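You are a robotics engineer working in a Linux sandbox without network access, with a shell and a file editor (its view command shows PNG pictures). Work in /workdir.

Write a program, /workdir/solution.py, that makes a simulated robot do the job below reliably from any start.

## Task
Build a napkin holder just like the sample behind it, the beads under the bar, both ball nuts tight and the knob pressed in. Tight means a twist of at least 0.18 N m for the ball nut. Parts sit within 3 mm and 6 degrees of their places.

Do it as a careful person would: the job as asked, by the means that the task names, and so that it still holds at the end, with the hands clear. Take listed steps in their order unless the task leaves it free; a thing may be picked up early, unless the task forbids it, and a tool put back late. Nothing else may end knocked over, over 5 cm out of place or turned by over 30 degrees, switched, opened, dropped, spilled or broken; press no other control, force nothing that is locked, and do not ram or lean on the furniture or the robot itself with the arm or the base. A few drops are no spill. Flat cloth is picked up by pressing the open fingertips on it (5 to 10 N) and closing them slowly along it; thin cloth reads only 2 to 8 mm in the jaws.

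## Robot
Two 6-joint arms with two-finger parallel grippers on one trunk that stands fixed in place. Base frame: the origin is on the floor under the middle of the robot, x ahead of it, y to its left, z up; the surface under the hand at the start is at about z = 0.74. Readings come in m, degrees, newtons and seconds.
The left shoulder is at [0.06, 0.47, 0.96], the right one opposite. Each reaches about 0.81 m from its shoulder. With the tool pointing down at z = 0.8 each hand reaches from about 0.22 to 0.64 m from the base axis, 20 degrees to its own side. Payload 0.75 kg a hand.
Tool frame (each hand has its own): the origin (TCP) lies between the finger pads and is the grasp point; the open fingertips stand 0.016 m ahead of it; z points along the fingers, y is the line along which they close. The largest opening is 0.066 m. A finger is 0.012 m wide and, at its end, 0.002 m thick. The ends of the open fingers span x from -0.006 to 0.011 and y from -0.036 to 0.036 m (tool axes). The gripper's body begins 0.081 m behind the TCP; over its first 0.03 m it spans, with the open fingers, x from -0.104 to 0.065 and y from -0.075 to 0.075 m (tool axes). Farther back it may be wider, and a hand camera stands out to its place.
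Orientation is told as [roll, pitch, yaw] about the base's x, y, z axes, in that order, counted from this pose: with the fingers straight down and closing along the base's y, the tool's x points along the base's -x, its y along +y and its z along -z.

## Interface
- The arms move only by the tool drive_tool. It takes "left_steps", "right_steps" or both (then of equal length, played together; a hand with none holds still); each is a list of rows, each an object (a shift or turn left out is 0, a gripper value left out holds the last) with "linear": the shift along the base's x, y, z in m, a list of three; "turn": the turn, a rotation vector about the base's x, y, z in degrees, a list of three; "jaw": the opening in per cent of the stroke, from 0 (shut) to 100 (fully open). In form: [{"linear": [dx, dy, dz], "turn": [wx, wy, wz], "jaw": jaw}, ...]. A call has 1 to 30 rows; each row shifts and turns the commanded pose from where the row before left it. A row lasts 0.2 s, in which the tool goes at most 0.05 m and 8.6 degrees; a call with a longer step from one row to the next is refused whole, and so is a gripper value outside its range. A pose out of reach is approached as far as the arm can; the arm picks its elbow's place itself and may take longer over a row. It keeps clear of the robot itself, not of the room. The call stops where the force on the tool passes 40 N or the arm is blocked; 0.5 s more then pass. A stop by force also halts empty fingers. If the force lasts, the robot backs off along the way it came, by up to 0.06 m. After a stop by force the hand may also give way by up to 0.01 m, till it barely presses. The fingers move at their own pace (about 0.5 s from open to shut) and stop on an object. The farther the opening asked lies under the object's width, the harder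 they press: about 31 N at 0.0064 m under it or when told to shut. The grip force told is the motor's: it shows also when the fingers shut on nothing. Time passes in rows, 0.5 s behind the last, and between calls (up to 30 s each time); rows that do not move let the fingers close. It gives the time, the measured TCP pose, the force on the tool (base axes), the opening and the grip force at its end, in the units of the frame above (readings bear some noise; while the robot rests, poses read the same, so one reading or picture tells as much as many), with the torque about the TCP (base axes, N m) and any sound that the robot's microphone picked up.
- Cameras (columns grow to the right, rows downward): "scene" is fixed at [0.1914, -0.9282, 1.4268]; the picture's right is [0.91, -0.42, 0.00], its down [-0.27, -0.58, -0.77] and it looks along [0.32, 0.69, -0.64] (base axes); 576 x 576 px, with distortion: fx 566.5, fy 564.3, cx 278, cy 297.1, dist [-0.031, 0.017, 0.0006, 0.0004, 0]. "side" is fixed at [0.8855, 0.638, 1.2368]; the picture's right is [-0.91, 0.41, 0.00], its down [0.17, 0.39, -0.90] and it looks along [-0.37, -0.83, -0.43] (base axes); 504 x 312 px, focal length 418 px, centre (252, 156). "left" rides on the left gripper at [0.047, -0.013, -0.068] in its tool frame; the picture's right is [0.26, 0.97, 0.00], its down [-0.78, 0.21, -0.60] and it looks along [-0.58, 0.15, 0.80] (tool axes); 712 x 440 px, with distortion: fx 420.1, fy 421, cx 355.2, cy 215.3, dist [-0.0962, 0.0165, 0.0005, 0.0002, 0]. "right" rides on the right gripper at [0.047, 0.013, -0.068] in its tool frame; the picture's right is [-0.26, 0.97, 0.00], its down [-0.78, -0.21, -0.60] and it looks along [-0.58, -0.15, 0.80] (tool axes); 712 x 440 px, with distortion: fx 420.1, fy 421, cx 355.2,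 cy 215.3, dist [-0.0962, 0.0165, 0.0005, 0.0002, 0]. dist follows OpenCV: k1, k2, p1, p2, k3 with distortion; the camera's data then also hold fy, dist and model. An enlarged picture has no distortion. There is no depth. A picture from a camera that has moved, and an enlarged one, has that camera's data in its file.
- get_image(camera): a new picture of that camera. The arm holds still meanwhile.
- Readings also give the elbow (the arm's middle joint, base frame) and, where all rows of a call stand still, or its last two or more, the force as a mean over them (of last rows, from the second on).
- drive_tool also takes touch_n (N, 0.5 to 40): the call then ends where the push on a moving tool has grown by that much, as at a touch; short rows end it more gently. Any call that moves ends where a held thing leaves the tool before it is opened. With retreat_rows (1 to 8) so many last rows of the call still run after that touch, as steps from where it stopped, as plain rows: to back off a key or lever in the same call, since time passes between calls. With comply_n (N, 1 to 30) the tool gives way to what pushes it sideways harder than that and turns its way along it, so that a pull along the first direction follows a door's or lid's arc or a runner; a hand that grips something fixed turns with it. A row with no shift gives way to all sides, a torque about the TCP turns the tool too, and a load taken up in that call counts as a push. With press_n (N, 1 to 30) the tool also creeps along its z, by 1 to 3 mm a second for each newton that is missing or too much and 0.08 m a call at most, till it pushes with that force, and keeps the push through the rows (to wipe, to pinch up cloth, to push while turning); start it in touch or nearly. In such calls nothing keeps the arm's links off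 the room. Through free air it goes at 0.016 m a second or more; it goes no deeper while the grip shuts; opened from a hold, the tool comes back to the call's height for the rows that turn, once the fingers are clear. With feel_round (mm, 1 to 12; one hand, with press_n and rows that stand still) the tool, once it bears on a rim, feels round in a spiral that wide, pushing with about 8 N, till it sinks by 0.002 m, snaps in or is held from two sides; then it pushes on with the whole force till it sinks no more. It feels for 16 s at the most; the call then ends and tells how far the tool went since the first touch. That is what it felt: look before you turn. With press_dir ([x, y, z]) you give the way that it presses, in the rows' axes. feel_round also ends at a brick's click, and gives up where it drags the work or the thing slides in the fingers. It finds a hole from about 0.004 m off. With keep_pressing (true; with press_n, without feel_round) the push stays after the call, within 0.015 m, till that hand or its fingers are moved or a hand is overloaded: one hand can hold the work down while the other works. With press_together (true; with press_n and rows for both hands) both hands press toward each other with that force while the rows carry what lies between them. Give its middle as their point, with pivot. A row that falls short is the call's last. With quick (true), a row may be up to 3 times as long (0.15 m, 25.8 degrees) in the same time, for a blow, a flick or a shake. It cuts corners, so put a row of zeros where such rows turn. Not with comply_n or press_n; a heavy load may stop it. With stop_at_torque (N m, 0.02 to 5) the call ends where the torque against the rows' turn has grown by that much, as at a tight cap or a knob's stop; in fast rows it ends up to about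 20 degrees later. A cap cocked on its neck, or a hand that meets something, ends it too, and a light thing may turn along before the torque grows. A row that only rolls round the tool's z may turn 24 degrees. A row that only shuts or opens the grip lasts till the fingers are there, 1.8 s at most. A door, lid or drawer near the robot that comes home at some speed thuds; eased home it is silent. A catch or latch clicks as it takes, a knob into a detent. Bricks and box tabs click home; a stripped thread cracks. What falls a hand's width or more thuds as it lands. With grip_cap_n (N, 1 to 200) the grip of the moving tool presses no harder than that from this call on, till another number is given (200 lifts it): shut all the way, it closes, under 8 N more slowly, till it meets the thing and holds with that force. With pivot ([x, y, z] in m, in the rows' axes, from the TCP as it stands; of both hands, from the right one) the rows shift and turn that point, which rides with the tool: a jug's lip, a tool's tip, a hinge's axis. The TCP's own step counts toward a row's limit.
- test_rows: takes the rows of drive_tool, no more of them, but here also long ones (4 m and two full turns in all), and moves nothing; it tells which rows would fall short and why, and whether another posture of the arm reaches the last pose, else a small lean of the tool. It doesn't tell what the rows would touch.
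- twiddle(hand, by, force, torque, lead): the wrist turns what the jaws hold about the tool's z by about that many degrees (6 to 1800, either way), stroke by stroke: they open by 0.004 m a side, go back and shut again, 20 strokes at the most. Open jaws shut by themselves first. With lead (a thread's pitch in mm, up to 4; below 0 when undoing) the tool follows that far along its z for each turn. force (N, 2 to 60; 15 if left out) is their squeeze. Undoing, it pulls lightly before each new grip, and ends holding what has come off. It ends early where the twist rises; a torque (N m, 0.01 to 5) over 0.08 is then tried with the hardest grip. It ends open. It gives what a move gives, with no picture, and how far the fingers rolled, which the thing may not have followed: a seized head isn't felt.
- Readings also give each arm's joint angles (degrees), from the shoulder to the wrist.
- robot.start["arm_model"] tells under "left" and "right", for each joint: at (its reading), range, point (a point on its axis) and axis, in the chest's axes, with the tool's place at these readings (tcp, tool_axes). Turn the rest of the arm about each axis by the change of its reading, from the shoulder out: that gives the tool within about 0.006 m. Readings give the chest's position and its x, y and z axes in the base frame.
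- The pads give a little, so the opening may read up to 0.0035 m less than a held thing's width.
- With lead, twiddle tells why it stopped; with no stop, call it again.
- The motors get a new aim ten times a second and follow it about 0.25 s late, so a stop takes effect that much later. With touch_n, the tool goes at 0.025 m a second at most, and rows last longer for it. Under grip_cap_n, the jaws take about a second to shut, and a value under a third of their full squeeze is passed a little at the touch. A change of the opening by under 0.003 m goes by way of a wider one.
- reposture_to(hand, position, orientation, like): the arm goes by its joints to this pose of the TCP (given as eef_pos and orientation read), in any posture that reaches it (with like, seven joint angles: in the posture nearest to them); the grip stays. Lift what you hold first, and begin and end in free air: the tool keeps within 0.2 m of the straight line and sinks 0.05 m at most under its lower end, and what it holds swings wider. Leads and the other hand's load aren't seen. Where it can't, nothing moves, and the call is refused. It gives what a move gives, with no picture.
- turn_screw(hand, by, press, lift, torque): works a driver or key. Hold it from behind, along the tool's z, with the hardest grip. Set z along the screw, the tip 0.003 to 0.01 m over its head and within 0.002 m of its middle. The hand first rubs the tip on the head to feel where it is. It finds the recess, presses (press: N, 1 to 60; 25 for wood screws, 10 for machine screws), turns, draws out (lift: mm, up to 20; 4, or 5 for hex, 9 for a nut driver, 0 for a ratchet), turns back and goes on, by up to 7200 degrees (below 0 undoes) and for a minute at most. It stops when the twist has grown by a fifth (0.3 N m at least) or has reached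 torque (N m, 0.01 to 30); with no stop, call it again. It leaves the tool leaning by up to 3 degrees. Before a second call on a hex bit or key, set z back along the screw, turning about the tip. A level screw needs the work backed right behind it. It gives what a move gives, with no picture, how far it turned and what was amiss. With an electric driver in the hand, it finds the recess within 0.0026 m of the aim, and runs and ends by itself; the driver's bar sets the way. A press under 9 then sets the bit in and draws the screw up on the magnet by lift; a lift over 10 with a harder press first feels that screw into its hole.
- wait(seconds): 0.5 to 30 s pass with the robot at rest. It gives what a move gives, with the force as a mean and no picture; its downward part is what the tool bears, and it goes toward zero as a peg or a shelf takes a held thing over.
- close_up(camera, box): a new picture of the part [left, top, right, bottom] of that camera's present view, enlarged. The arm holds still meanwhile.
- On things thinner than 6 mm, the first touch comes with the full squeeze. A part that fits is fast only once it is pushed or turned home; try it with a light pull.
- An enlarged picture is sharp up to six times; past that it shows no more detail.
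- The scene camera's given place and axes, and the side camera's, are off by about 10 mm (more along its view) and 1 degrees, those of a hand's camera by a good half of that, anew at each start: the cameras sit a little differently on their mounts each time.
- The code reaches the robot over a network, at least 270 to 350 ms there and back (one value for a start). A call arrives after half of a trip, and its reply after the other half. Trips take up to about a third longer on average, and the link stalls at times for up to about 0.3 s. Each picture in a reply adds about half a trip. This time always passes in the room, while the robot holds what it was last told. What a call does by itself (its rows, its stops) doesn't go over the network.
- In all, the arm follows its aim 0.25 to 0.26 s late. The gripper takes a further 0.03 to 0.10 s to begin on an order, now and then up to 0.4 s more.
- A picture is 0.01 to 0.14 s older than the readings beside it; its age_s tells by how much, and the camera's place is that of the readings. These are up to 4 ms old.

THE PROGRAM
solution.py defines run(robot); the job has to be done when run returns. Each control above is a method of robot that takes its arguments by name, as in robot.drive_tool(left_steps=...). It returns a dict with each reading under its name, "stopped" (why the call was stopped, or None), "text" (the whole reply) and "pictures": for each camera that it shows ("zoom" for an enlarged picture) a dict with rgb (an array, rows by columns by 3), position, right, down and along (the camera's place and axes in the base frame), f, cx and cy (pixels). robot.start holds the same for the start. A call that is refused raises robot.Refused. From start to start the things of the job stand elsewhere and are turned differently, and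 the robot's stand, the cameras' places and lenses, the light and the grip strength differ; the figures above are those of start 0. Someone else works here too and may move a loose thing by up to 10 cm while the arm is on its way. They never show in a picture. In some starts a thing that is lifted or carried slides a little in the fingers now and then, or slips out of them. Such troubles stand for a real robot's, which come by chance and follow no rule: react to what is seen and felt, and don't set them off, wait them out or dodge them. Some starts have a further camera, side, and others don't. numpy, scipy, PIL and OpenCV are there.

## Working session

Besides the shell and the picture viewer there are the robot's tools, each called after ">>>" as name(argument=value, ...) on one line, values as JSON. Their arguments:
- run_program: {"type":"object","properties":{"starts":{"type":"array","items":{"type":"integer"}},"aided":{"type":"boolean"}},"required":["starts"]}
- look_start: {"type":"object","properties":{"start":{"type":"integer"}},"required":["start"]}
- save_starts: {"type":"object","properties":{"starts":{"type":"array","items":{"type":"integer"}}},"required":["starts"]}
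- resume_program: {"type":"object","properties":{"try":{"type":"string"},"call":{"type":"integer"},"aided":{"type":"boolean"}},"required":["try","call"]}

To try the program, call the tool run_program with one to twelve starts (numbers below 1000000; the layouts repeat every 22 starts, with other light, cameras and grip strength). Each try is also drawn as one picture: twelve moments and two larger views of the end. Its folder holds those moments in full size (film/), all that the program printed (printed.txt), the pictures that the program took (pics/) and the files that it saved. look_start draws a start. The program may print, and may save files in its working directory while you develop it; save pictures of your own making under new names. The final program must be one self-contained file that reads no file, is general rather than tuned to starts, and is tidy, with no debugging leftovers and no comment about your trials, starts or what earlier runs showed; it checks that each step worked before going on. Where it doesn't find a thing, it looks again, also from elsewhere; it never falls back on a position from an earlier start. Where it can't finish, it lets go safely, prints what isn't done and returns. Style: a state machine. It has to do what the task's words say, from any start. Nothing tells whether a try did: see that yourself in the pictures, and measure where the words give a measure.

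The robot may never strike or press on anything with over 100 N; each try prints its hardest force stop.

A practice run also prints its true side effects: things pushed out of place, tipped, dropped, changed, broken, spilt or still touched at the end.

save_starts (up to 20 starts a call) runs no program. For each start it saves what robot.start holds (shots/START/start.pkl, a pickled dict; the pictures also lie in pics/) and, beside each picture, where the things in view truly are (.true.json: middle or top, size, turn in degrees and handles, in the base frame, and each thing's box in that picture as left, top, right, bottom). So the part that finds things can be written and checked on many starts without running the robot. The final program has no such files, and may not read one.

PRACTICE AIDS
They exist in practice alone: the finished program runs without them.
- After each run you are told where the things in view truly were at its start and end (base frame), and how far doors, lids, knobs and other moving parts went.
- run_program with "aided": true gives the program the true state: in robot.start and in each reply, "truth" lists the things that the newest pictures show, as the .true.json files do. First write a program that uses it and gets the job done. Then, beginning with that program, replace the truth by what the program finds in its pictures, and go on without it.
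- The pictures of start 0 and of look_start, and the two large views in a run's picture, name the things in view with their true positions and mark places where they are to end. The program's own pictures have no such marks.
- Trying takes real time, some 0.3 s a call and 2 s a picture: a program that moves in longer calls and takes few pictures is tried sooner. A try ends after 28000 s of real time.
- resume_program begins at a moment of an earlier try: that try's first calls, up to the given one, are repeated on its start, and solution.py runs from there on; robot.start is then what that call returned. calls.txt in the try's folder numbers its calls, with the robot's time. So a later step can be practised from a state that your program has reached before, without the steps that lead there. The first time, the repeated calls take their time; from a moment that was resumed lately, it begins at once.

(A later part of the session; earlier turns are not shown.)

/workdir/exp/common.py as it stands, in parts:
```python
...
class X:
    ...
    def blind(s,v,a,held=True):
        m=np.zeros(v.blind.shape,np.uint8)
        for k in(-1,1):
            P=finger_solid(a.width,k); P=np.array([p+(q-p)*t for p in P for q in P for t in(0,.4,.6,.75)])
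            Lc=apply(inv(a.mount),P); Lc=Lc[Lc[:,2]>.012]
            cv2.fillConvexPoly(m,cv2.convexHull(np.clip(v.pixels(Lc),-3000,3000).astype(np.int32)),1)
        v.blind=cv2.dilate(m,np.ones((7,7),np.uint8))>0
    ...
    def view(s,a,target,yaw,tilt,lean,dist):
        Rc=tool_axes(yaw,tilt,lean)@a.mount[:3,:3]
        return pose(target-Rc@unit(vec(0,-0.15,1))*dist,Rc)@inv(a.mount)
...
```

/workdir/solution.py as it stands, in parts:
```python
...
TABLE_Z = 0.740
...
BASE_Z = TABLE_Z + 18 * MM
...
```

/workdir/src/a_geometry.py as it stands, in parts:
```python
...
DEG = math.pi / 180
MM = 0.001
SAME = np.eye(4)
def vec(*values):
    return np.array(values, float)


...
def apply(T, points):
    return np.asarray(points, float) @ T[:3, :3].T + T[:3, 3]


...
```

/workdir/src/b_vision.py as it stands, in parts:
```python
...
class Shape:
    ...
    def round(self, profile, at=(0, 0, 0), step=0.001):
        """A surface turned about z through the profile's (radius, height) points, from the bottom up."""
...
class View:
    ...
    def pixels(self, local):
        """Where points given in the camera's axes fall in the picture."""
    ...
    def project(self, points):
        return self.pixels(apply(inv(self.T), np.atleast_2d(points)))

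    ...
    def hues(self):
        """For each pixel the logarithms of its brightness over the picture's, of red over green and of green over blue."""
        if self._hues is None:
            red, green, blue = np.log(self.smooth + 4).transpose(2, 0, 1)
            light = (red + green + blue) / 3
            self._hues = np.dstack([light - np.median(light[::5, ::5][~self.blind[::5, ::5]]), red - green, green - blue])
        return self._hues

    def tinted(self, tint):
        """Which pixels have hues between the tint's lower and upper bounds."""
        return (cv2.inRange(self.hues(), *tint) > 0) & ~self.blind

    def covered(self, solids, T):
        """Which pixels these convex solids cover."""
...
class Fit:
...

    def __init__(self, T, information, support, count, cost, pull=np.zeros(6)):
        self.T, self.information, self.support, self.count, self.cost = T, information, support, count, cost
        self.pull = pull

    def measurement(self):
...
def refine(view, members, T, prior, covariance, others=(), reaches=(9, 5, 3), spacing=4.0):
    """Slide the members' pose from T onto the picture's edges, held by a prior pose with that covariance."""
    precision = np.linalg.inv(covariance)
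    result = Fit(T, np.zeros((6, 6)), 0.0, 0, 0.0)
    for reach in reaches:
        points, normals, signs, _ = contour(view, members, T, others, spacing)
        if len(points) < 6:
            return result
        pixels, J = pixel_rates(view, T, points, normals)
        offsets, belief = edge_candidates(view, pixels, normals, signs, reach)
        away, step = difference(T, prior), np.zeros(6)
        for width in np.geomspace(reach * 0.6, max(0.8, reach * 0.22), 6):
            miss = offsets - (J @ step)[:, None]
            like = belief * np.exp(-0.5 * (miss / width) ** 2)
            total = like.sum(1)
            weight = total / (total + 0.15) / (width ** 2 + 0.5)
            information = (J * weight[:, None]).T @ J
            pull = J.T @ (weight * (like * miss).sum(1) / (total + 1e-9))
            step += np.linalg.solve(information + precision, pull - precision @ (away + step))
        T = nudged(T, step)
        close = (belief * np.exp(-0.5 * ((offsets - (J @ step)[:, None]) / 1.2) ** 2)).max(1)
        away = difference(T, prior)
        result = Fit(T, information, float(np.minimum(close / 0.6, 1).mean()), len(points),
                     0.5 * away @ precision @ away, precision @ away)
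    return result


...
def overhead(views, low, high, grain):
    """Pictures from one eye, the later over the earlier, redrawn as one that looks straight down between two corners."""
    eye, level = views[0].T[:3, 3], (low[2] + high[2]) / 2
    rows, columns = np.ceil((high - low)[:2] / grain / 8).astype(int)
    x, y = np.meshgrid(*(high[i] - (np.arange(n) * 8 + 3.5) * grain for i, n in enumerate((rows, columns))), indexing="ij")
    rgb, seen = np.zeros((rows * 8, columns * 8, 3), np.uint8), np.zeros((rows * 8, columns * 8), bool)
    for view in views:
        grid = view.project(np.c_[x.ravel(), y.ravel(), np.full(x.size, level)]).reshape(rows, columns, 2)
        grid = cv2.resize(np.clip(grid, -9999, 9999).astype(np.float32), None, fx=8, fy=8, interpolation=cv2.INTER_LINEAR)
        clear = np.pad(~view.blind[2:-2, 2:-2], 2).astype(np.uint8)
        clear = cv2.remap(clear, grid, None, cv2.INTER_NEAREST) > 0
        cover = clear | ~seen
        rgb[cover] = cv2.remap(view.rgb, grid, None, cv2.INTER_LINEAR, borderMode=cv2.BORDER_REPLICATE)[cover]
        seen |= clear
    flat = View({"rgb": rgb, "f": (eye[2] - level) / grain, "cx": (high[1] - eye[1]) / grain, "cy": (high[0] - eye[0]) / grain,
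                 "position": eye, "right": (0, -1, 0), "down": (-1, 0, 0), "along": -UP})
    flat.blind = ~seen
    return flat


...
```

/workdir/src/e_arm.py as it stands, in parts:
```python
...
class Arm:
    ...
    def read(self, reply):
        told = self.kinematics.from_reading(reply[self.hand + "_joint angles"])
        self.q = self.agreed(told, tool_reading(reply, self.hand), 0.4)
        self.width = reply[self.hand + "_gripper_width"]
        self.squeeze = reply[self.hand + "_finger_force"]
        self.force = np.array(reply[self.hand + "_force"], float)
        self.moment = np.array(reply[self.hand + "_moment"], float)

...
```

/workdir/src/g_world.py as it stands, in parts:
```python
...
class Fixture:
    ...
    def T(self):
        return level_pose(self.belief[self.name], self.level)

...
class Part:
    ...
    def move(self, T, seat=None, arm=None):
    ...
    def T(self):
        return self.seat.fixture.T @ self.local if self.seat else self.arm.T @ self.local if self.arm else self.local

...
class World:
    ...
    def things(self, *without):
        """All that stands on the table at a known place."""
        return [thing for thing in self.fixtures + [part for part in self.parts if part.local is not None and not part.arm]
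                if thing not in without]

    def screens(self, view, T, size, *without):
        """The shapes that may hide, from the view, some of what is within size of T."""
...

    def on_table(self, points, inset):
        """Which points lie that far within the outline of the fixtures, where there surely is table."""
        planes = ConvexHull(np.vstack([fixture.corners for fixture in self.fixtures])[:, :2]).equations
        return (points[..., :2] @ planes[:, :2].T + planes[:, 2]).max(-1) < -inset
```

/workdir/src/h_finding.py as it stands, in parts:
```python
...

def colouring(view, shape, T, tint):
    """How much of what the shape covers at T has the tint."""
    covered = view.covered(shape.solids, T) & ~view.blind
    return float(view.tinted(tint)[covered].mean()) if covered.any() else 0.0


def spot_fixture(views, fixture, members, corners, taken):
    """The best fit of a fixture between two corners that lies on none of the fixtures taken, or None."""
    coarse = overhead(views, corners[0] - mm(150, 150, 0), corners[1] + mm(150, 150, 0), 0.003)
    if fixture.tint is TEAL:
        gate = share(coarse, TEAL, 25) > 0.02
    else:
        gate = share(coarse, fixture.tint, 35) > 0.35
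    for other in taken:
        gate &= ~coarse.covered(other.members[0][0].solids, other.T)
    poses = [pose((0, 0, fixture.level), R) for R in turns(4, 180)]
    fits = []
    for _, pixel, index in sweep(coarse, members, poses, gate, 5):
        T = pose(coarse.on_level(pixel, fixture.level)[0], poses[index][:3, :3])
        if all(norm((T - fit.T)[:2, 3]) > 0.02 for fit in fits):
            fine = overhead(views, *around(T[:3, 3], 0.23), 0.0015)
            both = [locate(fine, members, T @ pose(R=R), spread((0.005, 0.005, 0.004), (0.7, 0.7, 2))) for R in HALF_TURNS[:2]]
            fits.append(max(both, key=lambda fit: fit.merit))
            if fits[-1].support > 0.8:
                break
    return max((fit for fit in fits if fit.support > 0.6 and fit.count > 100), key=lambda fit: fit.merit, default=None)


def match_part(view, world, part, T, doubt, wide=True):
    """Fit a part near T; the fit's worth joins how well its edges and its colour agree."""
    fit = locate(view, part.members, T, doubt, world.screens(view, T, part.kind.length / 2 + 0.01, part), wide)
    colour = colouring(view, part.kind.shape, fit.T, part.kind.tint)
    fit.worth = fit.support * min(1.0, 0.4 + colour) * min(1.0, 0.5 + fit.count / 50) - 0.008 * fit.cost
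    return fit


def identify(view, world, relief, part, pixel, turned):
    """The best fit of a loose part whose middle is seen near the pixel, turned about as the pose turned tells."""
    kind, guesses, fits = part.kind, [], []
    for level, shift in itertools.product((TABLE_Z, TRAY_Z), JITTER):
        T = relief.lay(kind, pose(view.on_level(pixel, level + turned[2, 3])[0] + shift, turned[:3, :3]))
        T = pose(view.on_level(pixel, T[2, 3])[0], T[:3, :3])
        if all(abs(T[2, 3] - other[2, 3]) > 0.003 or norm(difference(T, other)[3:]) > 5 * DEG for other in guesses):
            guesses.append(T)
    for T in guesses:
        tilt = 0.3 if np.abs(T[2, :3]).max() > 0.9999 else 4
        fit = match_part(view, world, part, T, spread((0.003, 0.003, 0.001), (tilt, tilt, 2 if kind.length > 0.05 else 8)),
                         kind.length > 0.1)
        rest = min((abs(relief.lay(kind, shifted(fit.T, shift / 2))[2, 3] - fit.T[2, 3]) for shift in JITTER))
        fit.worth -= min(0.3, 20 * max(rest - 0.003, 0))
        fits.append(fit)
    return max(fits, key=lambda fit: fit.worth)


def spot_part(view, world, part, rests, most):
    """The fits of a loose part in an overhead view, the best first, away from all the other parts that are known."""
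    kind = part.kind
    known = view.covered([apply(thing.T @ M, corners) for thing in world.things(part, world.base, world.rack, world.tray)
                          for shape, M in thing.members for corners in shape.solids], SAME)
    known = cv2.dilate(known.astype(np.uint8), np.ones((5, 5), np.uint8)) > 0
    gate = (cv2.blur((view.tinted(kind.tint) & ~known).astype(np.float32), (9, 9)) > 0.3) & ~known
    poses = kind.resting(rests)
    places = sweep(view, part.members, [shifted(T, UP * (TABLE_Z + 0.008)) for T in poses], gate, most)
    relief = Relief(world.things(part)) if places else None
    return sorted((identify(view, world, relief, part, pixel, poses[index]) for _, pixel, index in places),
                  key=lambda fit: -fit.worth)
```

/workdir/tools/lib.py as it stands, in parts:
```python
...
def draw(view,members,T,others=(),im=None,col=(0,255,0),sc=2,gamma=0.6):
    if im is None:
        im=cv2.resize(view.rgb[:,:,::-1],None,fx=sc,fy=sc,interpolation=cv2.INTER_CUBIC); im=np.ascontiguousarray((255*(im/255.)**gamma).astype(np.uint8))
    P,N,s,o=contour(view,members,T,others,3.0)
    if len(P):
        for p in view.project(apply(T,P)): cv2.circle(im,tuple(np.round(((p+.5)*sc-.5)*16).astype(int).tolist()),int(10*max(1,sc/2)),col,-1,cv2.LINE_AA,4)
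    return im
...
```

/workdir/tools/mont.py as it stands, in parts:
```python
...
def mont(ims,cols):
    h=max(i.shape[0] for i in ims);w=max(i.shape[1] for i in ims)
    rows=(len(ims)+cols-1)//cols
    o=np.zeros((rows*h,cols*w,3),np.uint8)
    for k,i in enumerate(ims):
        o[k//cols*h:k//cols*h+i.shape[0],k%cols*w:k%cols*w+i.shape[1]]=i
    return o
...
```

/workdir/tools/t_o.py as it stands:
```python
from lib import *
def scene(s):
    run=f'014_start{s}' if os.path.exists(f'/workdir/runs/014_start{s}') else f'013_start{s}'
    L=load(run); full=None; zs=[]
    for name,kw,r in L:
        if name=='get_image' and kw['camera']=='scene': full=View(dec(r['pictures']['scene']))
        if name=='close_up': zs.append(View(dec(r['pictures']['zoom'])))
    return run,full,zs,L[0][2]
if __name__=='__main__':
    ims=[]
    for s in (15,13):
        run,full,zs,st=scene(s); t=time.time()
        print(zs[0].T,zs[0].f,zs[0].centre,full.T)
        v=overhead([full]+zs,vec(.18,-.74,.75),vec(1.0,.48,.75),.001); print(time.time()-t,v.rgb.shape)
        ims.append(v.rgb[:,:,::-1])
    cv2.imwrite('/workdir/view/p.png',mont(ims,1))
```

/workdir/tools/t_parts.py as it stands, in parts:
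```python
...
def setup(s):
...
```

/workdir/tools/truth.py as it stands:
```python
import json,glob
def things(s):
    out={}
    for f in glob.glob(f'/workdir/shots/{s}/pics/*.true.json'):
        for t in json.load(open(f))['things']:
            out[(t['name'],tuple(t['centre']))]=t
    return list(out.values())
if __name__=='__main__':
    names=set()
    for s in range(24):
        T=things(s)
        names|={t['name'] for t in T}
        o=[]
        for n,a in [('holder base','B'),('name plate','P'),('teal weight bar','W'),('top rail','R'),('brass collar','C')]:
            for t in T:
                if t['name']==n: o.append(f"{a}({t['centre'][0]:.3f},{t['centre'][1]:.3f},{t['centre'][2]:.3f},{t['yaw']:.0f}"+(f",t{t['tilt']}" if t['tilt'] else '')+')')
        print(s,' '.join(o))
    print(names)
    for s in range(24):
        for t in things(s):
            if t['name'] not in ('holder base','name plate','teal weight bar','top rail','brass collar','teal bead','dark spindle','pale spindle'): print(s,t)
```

View /workdir/view/p.png

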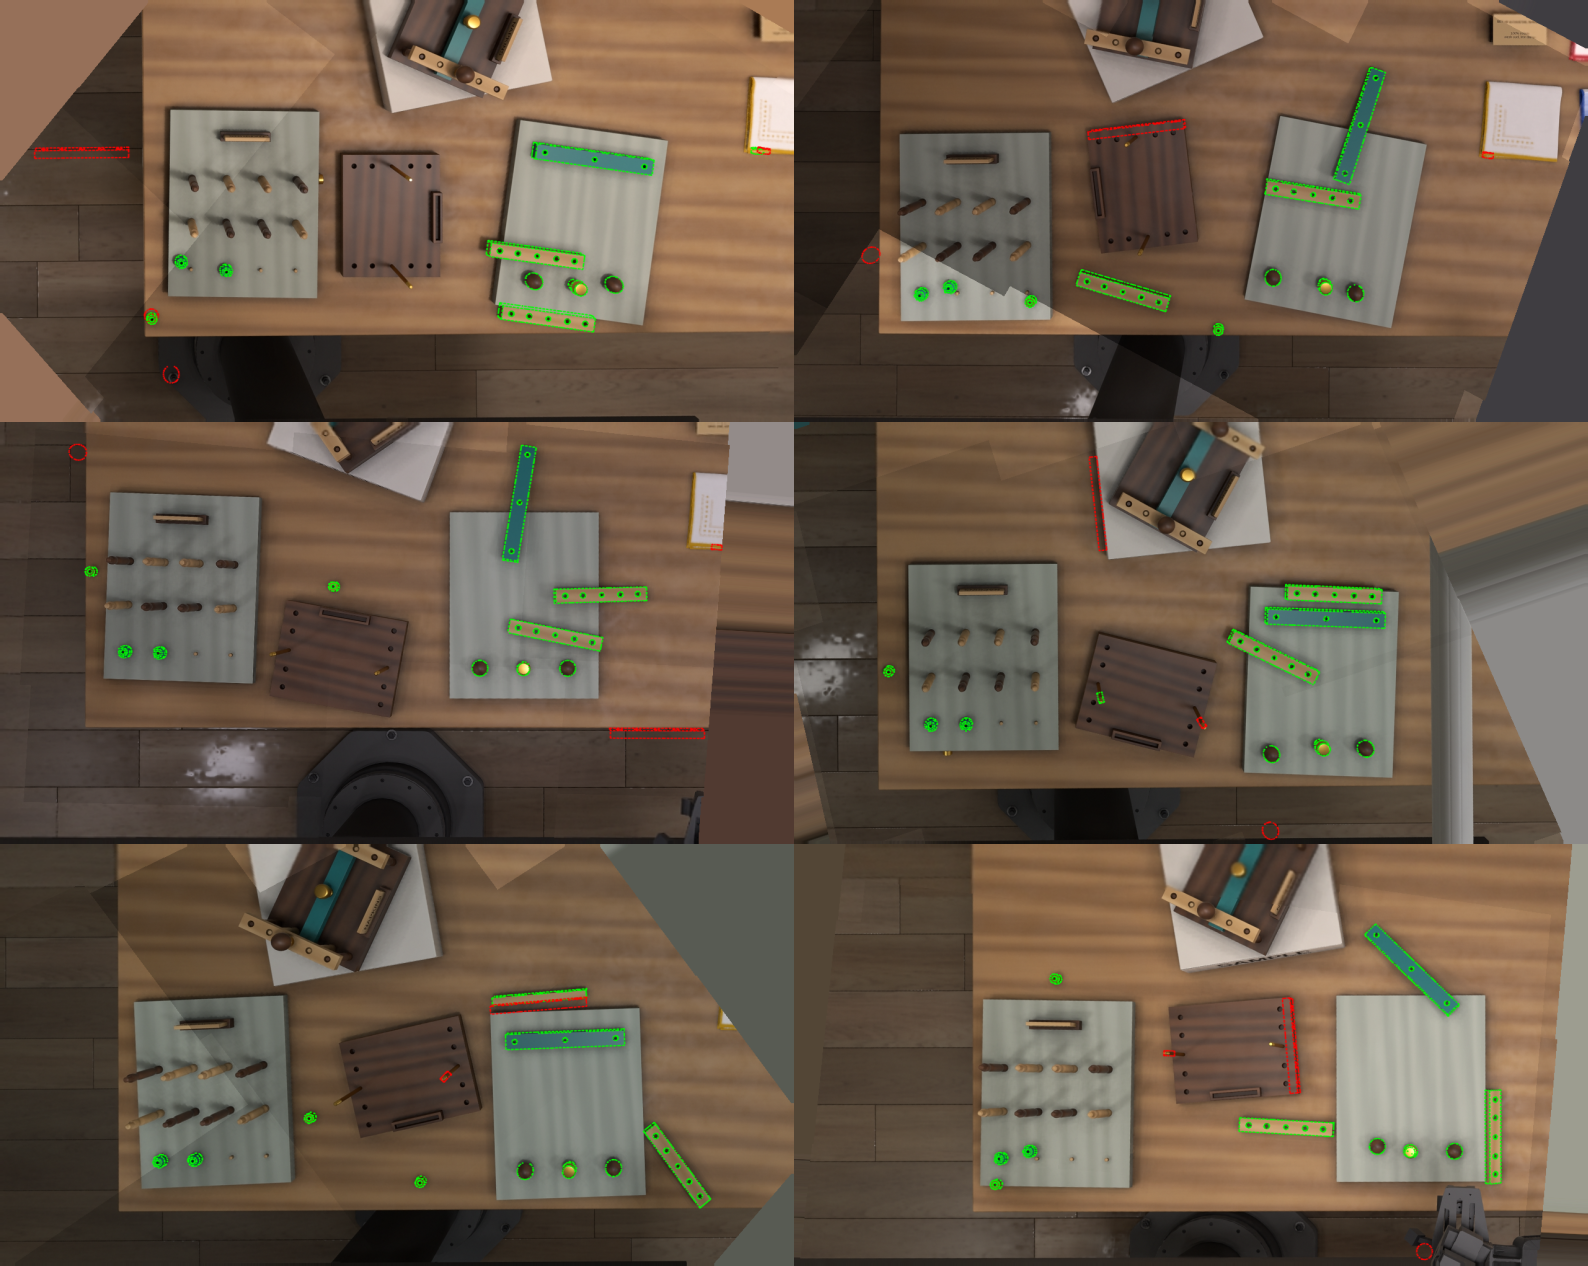

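```bash
cd /workdir; python3 - <<'E'
p='src/b_vision.py'; s=open(p).read()
s=s.replace('''        cover = clear | ~seen
        rgb[cover] = cv2.remap(view.rgb, grid, None, cv2.INTER_LINEAR, borderMode=cv2.BORDER_REPLICATE)[cover]
        seen |= clear
''','''        if seen.any() and not clear.any():
            continue
        drawn = cv2.remap(view.rgb, grid, None, cv2.INTER_LINEAR, borderMode=cv2.BORDER_REPLICATE)
        both = (clear & seen)[::4, ::4]
        if both.any():
            drawn = cv2.convertScaleAbs(drawn, alpha=float(np.median((rgb[::4, ::4, 1][both] + 0.5) / (drawn[::4, ::4, 1][both] + 0.5))))
        np.copyto(rgb, drawn, where=(clear if seen.any() else ~seen)[..., None])
        seen |= clear
''')
s=s.replace('''        self.pull = pull
''','''        self.pull, self.pixels, self.worth = pull, pixels, 0.0
''').replace('cost, pull=np.zeros(6)):','cost, pull=np.zeros(6), pixels=()):')
s=s.replace('''0.5 * away @ precision @ away, precision @ away)''','''0.5 * away @ precision @ away, precision @ away, pixels)''')
open(p,'w').write(s)
p='src/h_finding.py'; s=open(p).read()
i=s.index('def colouring'); j=s.index('def spot_fixture')
s=s[:i]+'''def hues_within(view, pixels):
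    """The hues inside the outline of these pixels."""
    mask = np.zeros(view.blind.shape, np.uint8)
    if len(pixels) > 2:
        cv2.fillConvexPoly(mask, cv2.convexHull(np.round(pixels).astype(np.int32)), 1)
    return view.hues()[(cv2.erode(mask, np.ones((3, 3), np.uint8)) > 0) & ~view.blind]


'''+s[j:]
s=s.replace('''    colour = colouring(view, part.kind.shape, fit.T, part.kind.tint)
''','''    hues, (low, high) = hues_within(view, fit.pixels), part.kind.tint
    colour = ((hues > low) & (hues < high)).all(1).sum() / (len(hues) + 1)
''')
s=s.replace('''for thing in world.things(part, world.base, world.rack, world.tray)
                          for shape, M in thing.members for corners in shape.solids], SAME)''','''for thing in world.things(part) for shape, M in thing.members
                          for corners in shape.solids if apply(thing.T @ M, corners)[:, 2].max() > BASE_Z + MM
                          or isinstance(thing, Part)], SAME)''')
s=s.replace('''        fit.worth -= min(0.3, 20 * max(rest - 0.003, 0))
''','''        fit.worth -= min(0.3, 20 * max(rest - 0.003, 0)) + min(0.3, 4 * max(world.beyond(fit.T[:3, 3]) - 0.05, 0))
''')
open(p,'w').write(s)
p='src/g_world.py'; s=open(p).read()
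i=s.index('    def on_table')
s=s[:i]+'''    def beyond(self, points):
        """How far points lie outside the outline of the fixtures, within which there surely is table."""
        planes = ConvexHull(np.vstack([fixture.corners for fixture in self.fixtures])[:, :2]).equations
        return (points[..., :2] @ planes[:, :2].T + planes[:, 2]).max(-1)
'''
open(p,'w').write(s)
E
cd tools; (python3 t_parts.py 13 14 17 18 19 21 1 2 4 5 > /tmp/a.txt 2>&1 &  sleep 5;  python3 t_parts.py 6 7 8 9 10 11 15 20 3 3 3 3 > /tmp/b.txt 2>&1; wait); grep -v missing /tmp/a.txt | grep -v '^[0-9]* \[' ; grep -v missing /tmp/b.txt | head -18| grep -v '^[0-9]* \['
```

```text
  bar: 0.98 t11 e4/10, (0.12)  rail: 0.98 t0 e5/0, 0.91 t0 e3/0, (0.93)  ball nut: 1.00 t0, 1.00 t0, (0.34)  knob: 0.98 t0, (0.68)  bead: 0.86 t0 e2/0, 0.51 t90 e4/0, none  collar: 1.00 t0 e2/0, 1.00 t0, (0.23)
  bar: 0.96 t0 e1/0, (0.13)  rail: 0.99 t0 e1/0, 0.98 t0 e1/0, (0.55)  ball nut: 1.00 t0, 1.00 t0, (0.46)  knob: 0.59 t0, (0.12)  bead: 0.80 t0 e2/0, 0.79 t0 e1/0, none  collar: 0.64 t90, 0.29 t90, (0.24)
  bar: 1.00 t0 e2/0, (-0.00)  rail: 0.99 t0 e2/0, 0.99 t0 e2/0, (0.60)  ball nut: 1.00 t0, 1.00 t0, (0.48)  knob: 1.00 t0, (0.55)  bead: 0.81 t0 e2/0, 0.55 t90 e5/0, none  collar: 0.96 t0 e3/180, 0.72 t90, none
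  bar: 0.97 t17 e5/13, (0.09)  rail: 0.96 t0 e6/0, 0.86 t0 e5/0, (0.61)  ball nut: 1.00 t0, 1.00 t0, (0.56)  knob: 0.99 t0, (0.51)  bead: 0.84 t0 e4/0, 0.63 t90 e5/0, none  collar: 0.99 t0, 0.96 t0 e4/0, (0.36)
  bar: 0.99 t0 e3/0, none  rail: 0.99 t0 e3/0, 0.98 t0 e3/0, (0.41)  ball nut: 1.00 t0, 1.00 t0, (0.38)  knob: 0.98 t0, (0.69)  bead: 0.80 t0 e2/0, 0.46 t90 e5/0, none  collar: 0.98 t0, 0.94 t0 e2/0, (0.34)
  bar: 0.98 t12 e2/10, (0.07)  rail: 0.97 t0 e2/0, 0.91 t16 e3/9, (0.66)  ball nut: 1.00 t0, 1.00 t0, (0.55)  knob: 0.96 t0, (0.61)  bead: 0.48 t90 e4/0, 0.51 t90 e4/0, none  collar: 1.00 t0 e1/0, 0.98 t0, (0.27)
  bar: 0.87 t0 e1/0, (0.05)  rail: 0.99 t0 e1/0, 0.91 t0 e1/0, (0.60)  ball nut: 1.00 t0, 1.00 t0, (0.37)  knob: 0.71 t0, (0.25)  bead: 0.38 t0 e2/0, 0.34 t90 e9/0, none  collar: 0.60 t0 e2/0, 0.38 t0, none
  bar: 0.90 t13 e2/10, none  rail: 0.90 t0 e2/0, 0.61 t89, (0.54)  ball nut: 1.00 t0, 1.00 t0, (0.48)  knob: 0.99 t0, (0.24)  bead: 0.58 t0 e3/0, 0.37 t90 e9/0, none  collar: 0.42 t0, 0.23 t90 e13/0, (0.18)
  bar: 0.81 t1 e3/0, (0.13)  rail: 0.88 t0 e1/0, 0.51 t90, (0.53)  ball nut: 1.00 t0, 1.00 t0, (0.49)  knob: 0.97 t0, (0.34)  bead: 0.63 t0 e1/0, 0.48 t90 e5/0, none  collar: 0.67 t90 e2/90, 0.56 t0, (0.15)
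  bar: 0.79 t1 e3/0, none  rail: 0.96 t0 e3/0, 0.92 t0 e2/0, (0.42)  ball nut: 1.00 t0, 1.00 t0, (0.52)  knob: 0.36 t0, (0.24)  bead: 0.68 t0 e2/0, 0.56 t90 e4/0, none  collar: 0.24 t90, 0.19 t90, (0.21)
  bar: 0.94 t0 e2/0, (0.08)  rail: 0.95 t12 e3/10, 0.92 t0 e3/0, (0.69)  ball nut: 1.00 t0, 1.00 t0, (0.54)  knob: 0.86 t0, (0.44)  bead: 0.69 t0 e2/0, 0.54 t90 e4/0, none  collar: 0.82 t0 e1/0, 0.80 t0, (0.16)
  bar: 0.85 t0 e2/0, none  rail: 0.91 t0 e2/0, 0.87 t0 e2/180, (0.60)  ball nut: 1.00 t0, 1.00 t0, (0.29)  knob: 0.57 t0, (0.51)  bead: 0.74 t0 e3/0, 0.47 t90 e4/0, none  collar: 0.78 t0, 0.64 t0 e2/0, (0.13)
  bar: 0.98 t0 e2/0, none  rail: 0.98 t0 e2/0, 0.95 t0 e2/0, (0.64)  ball nut: 1.00 t0, 1.00 t0, (0.52)  knob: 1.00 t0, (0.44)  bead: 0.69 t0 e2/0, 0.44 t90 e6/0, none  collar: 0.75 t0, 0.75 t0 e4/180, none
  bar: 0.77 t0 e3/0, (0.04)  rail: 0.87 t7 e4/0, 0.86 t17 e3/9, (0.57)  ball nut: 1.00 t0, 1.00 t0, (0.50)  knob: 0.88 t0, (0.30)  bead: 0.39 t90 e7/0, 0.44 t0 e8/0, none  collar: 0.27 t90, 0.60 t0 e3/0, (0.56)
  bar: 0.89 t11 e1/9, none  rail: 0.97 t0 e1/0, 0.96 t0 e1/0, (0.54)  ball nut: 1.00 t0, 1.00 t0, (0.27)  knob: 1.00 t0, (0.58)  bead: 0.74 t0 e1/0, 0.32 t0 e11/0, (0.26)  collar: 0.64 t0 e2/0, 0.52 t90, none
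  bar: 0.98 t10 e1/9, (0.11)  rail: 0.98 t0 e1/0, 0.97 t0 e1/0, (0.63)  ball nut: 1.00 t0, 1.00 t0, (0.52)  knob: 0.99 t0, (0.53)  bead: 0.81 t0 e2/0, 0.57 t90 e6/0, none  collar: 0.95 t0, 0.69 t0 e2/0, (0.41)
  bar: 0.91 t1 e3/0, none  rail: 0.94 t1 e3/0, 0.91 t1 e3/0, (0.76)  ball nut: 1.00 t0, 1.00 t0, (0.51)  knob: 0.95 t0, (0.57)  bead: 0.33 t90 e11/0, 0.50 t90 e4/0, (0.44)  collar: 0.91 t0, 0.34 t90 e9/90, none
  bar: 0.95 t8 e1/8, (0.12)  rail: 0.95 t0 e1/0, 0.94 t34 e2/36, (0.67)  ball nut: 1.00 t0, 1.00 t0, (0.42)  knob: 1.00 t0, (0.55)  bead: 0.82 t0 e2/0, 0.58 t90 e5/0, none  collar: 0.95 t0 e2/0, 0.87 t0, none
  bar: 0.92 t0 e4/0, (0.13)  rail: 0.97 t0 e3/0, 0.95 t0 e3/0, (0.34)  ball nut: 0.99 t0, 0.98 t0, (0.51)  knob: 0.94 t0, (0.69)  bead: 0.82 t0 e3/0, 0.52 t90 e4/0, none  collar: 0.94 t0, 0.33 t90, (0.37)
```

View /workdir/view/p.png

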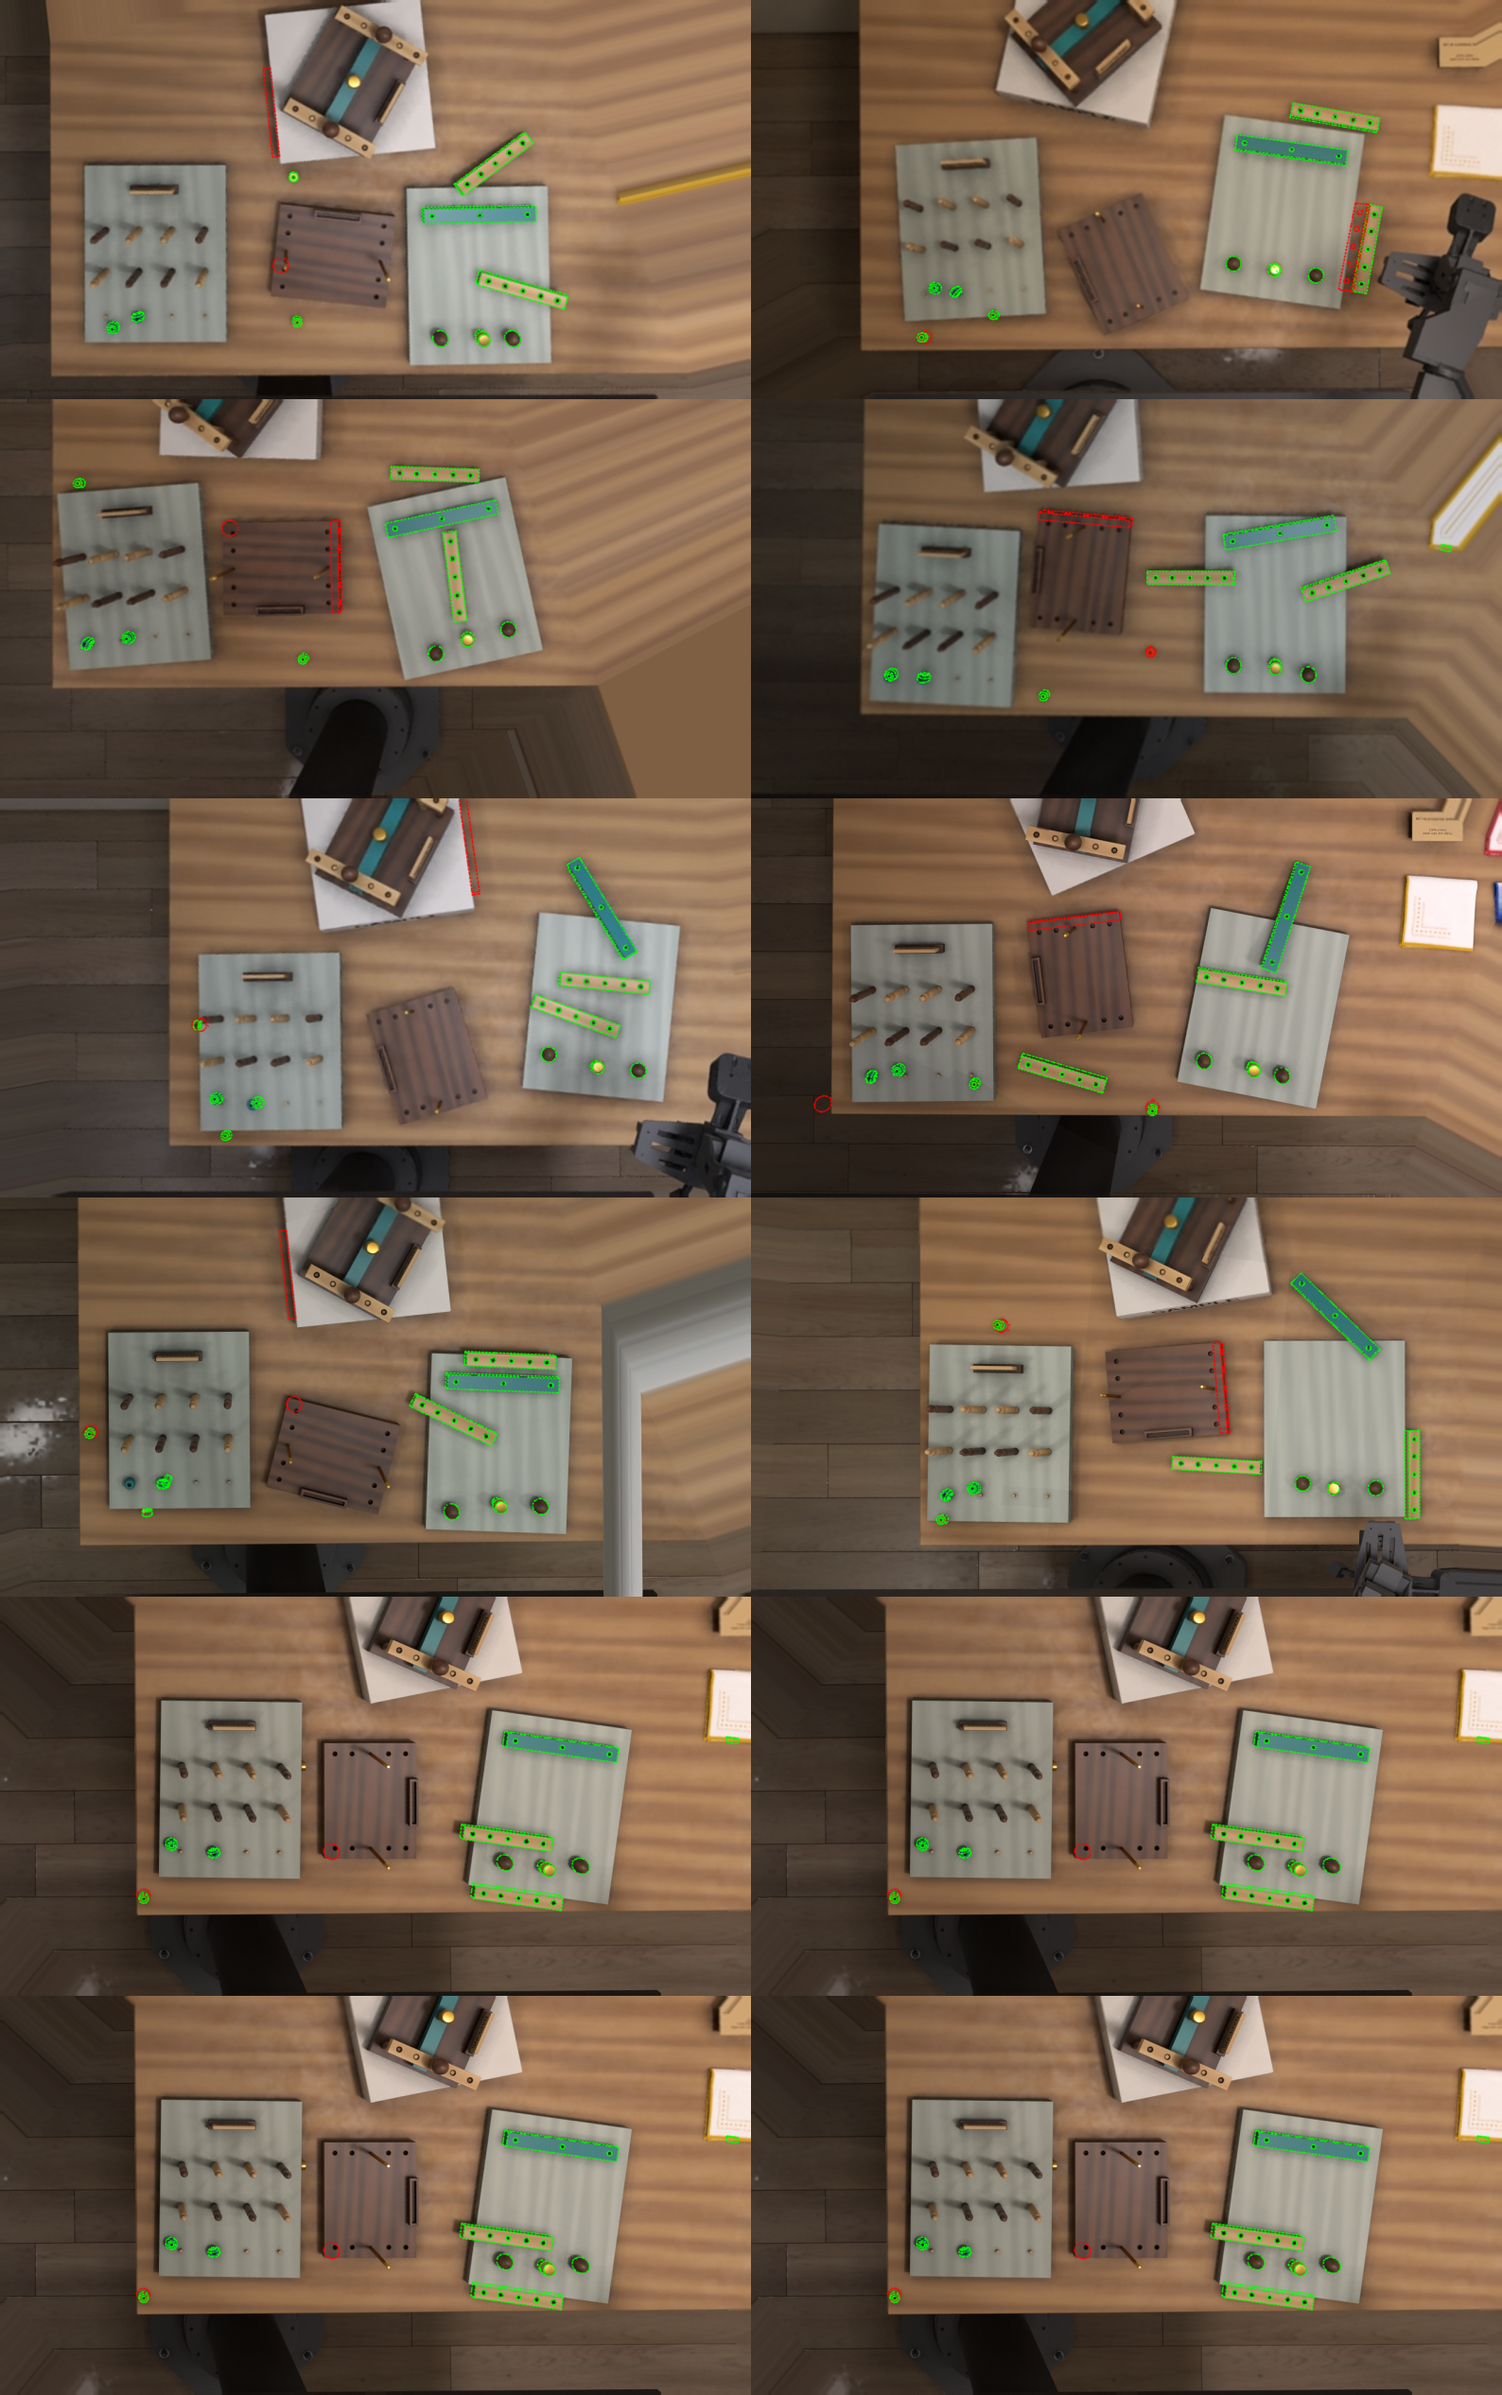

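```bash
cd /workdir; python3 - <<'E'
p='src/h_finding.py'; s=open(p).read()
i=s.index('    known = view.covered('); j=s.index('    poses = kind.resting')
s=s[:i]+'''    solids = [(thing, apply(thing.T @ M, corners)) for thing in world.things(part) for shape, M in thing.members
              for corners in shape.solids]
    known = view.covered([c for thing, c in solids if isinstance(thing, Part) or c[:, 2].max() > TABLE_Z + 0.035], SAME)
    free = view.tinted(kind.tint) & (cv2.dilate(known.astype(np.uint8), np.ones((5, 5), np.uint8)) == 0)
    gate = cv2.dilate((cv2.blur(free.astype(np.float32), (5, 5)) > 0.6).astype(np.uint8), np.ones((11, 11), np.uint8)) > known
'''+s[j:]
s=s.replace('''    return sorted((identify(view, world, relief, part, pixel, poses[index]) for _, pixel, index in places),
                  key=lambda fit: -fit.worth)
''','''    fits = [identify(view, world, relief, part, pixel, poses[index]) for _, pixel, index in places]
    for fit in fits:
        fit.worth -= known[view.covered(kind.shape.solids, fit.T)].sum() / (view.covered(kind.shape.solids, fit.T).sum() + 1) / 2
    return sorted(fits, key=lambda fit: -fit.worth)
''')
open(p,'w').write(s)
E
cd tools; cat > t_c.py <<'E'
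from t_parts import *
ims=[]
for s in (3,15,14,17):
    W,views,tr=setup(s); v=overhead(views,vec(.16,-.78,.74),vec(.84,.5,.756),.001)
    for seat in W.stores: p=[p for p in W.parts if p.local is None and (p.kind is seat.kind or (seat.kind is PALE_SPINDLE and p.kind is DARK_SPINDLE))][0]; p.move(seat.T,seat)
    for k in (KNOB,BEAD,COLLAR):
        for p in [p for p in W.parts if p.kind is k]:
            fits=spot_part(v,W,p,k.rests,6); p.move(fits[0].T)
            print(s,k.name,' | '.join('%.2f s%.2f n%d t%.0f (%.3f %.3f)'%(f.worth,f.support,f.count,math.acos(min(1,abs(f.T[2,2])))/DEG,*f.T[:2,3]) for f in fits[:3]))
            if k is COLLAR:
                for f in fits[:2]:
                    u=(v.project(f.T[:3,3])[0]*6).astype(int); im=draw(v,p.members,f.T,W.screens(v,f.T,.02,p),sc=6,gamma=1); ims.append(im[u[1]-120:u[1]+120,u[0]-120:u[0]+120].copy()); del im
cv2.imwrite('/workdir/view/p.png',mont(ims,4))
E
python3 t_c.py
```

```text
3 knob 0.94 s0.94 n52 t0 (0.385 -0.420) | 0.69 s0.69 n57 t0 (0.332 0.256) | 0.66 s0.67 n53 t0 (0.384 -0.421)
3 bead 0.82 s0.82 n56 t0 (0.409 0.137) | 0.82 s0.82 n62 t0 (0.423 0.209) | 0.45 s0.45 n48 t90 (0.584 -0.532)
3 bead 0.82 s0.82 n62 t0 (0.423 0.209) | 0.45 s0.45 n48 t90 (0.584 -0.532) | 0.43 s0.44 n70 t90 (0.573 -0.533)
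3 collar 0.94 s0.94 n55 t0 (0.325 0.255) | 0.32 s0.63 n46 t90 (0.596 -0.742) | 0.32 s0.63 n24 t90 (0.596 -0.770)
3 collar 0.32 s0.63 n46 t90 (0.596 -0.742) | 0.32 s0.63 n24 t90 (0.596 -0.770) | 0.29 s0.59 n44 t90 (0.597 -0.721)
15 knob 0.94 s0.94 n55 t0 (0.324 -0.345) | 0.72 s0.72 n60 t0 (0.323 -0.345) | 0.57 s0.57 n52 t0 (0.442 0.345)
15 bead 0.82 s0.82 n56 t0 (0.358 0.221) | 0.78 s0.79 n55 t0 (0.357 0.277) | 0.43 s0.44 n63 t0 (0.529 -0.352)
15 bead 0.78 s0.79 n55 t0 (0.357 0.277) | 0.43 s0.44 n63 t0 (0.529 -0.352) | 0.43 s0.43 n59 t90 (0.522 -0.438)
15 collar 0.91 s0.91 n46 t0 (0.437 0.348) | 0.72 s0.93 n14 t90 (0.309 0.253) | 0.24 s0.32 n50 t90 (0.431 0.349)
15 collar 0.72 s0.93 n14 t90 (0.309 0.253) | 0.19 s0.29 n46 t90 (0.304 0.263) | 0.16 s0.30 n44 t90 (0.303 0.245)
14 knob 0.61 s0.69 n53 t0 (0.263 0.006) | 0.12 s0.43 n42 t0 (0.544 -0.665) | 0.11 s0.47 n56 t79 (0.557 -0.669)
14 bead 0.80 s0.80 n60 t0 (0.338 0.272) | 0.79 s0.79 n58 t0 (0.320 0.185) | 0.40 s0.40 n57 t0 (0.559 -0.427)
14 bead 0.79 s0.79 n58 t0 (0.320 0.185) | 0.40 s0.40 n57 t0 (0.559 -0.427) | 0.34 s0.35 n60 t0 (0.563 -0.346)
14 collar 0.64 s0.64 n28 t90 (0.571 0.048) | 0.29 s0.59 n46 t90 (0.539 -0.675) | 0.28 s0.59 n48 t90 (0.538 -0.685)
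14 collar 0.29 s0.59 n46 t90 (0.539 -0.675) | 0.28 s0.59 n48 t90 (0.538 -0.685) | 0.21 s0.49 n47 t90 (0.539 -0.665)
17 knob 1.00 s1.00 n43 t0 (0.325 -0.419) | 0.80 s0.80 n52 t0 (0.324 -0.420) | 0.55 s0.56 n60 t0 (0.282 0.047)
17 bead 0.83 s0.83 n72 t0 (0.337 0.180) | 0.81 s0.82 n65 t0 (0.322 0.221) | 0.40 s0.40 n57 t0 (0.570 -0.409)
17 bead 0.81 s0.82 n65 t0 (0.322 0.221) | 0.40 s0.40 n57 t0 (0.570 -0.409) | 0.34 s0.40 n63 t90 (0.318 0.227)
17 collar 0.96 s0.96 n47 t0 (0.277 0.053) | 0.72 s0.72 n25 t90 (0.598 0.120) | 0.47 s0.48 n45 t90 (0.276 0.058)
17 collar 0.72 s0.72 n25 t90 (0.598 0.120) | 0.37 s0.46 n31 t90 (0.599 0.110) | 0.34 s0.51 n23 t90 (0.598 0.131)
```

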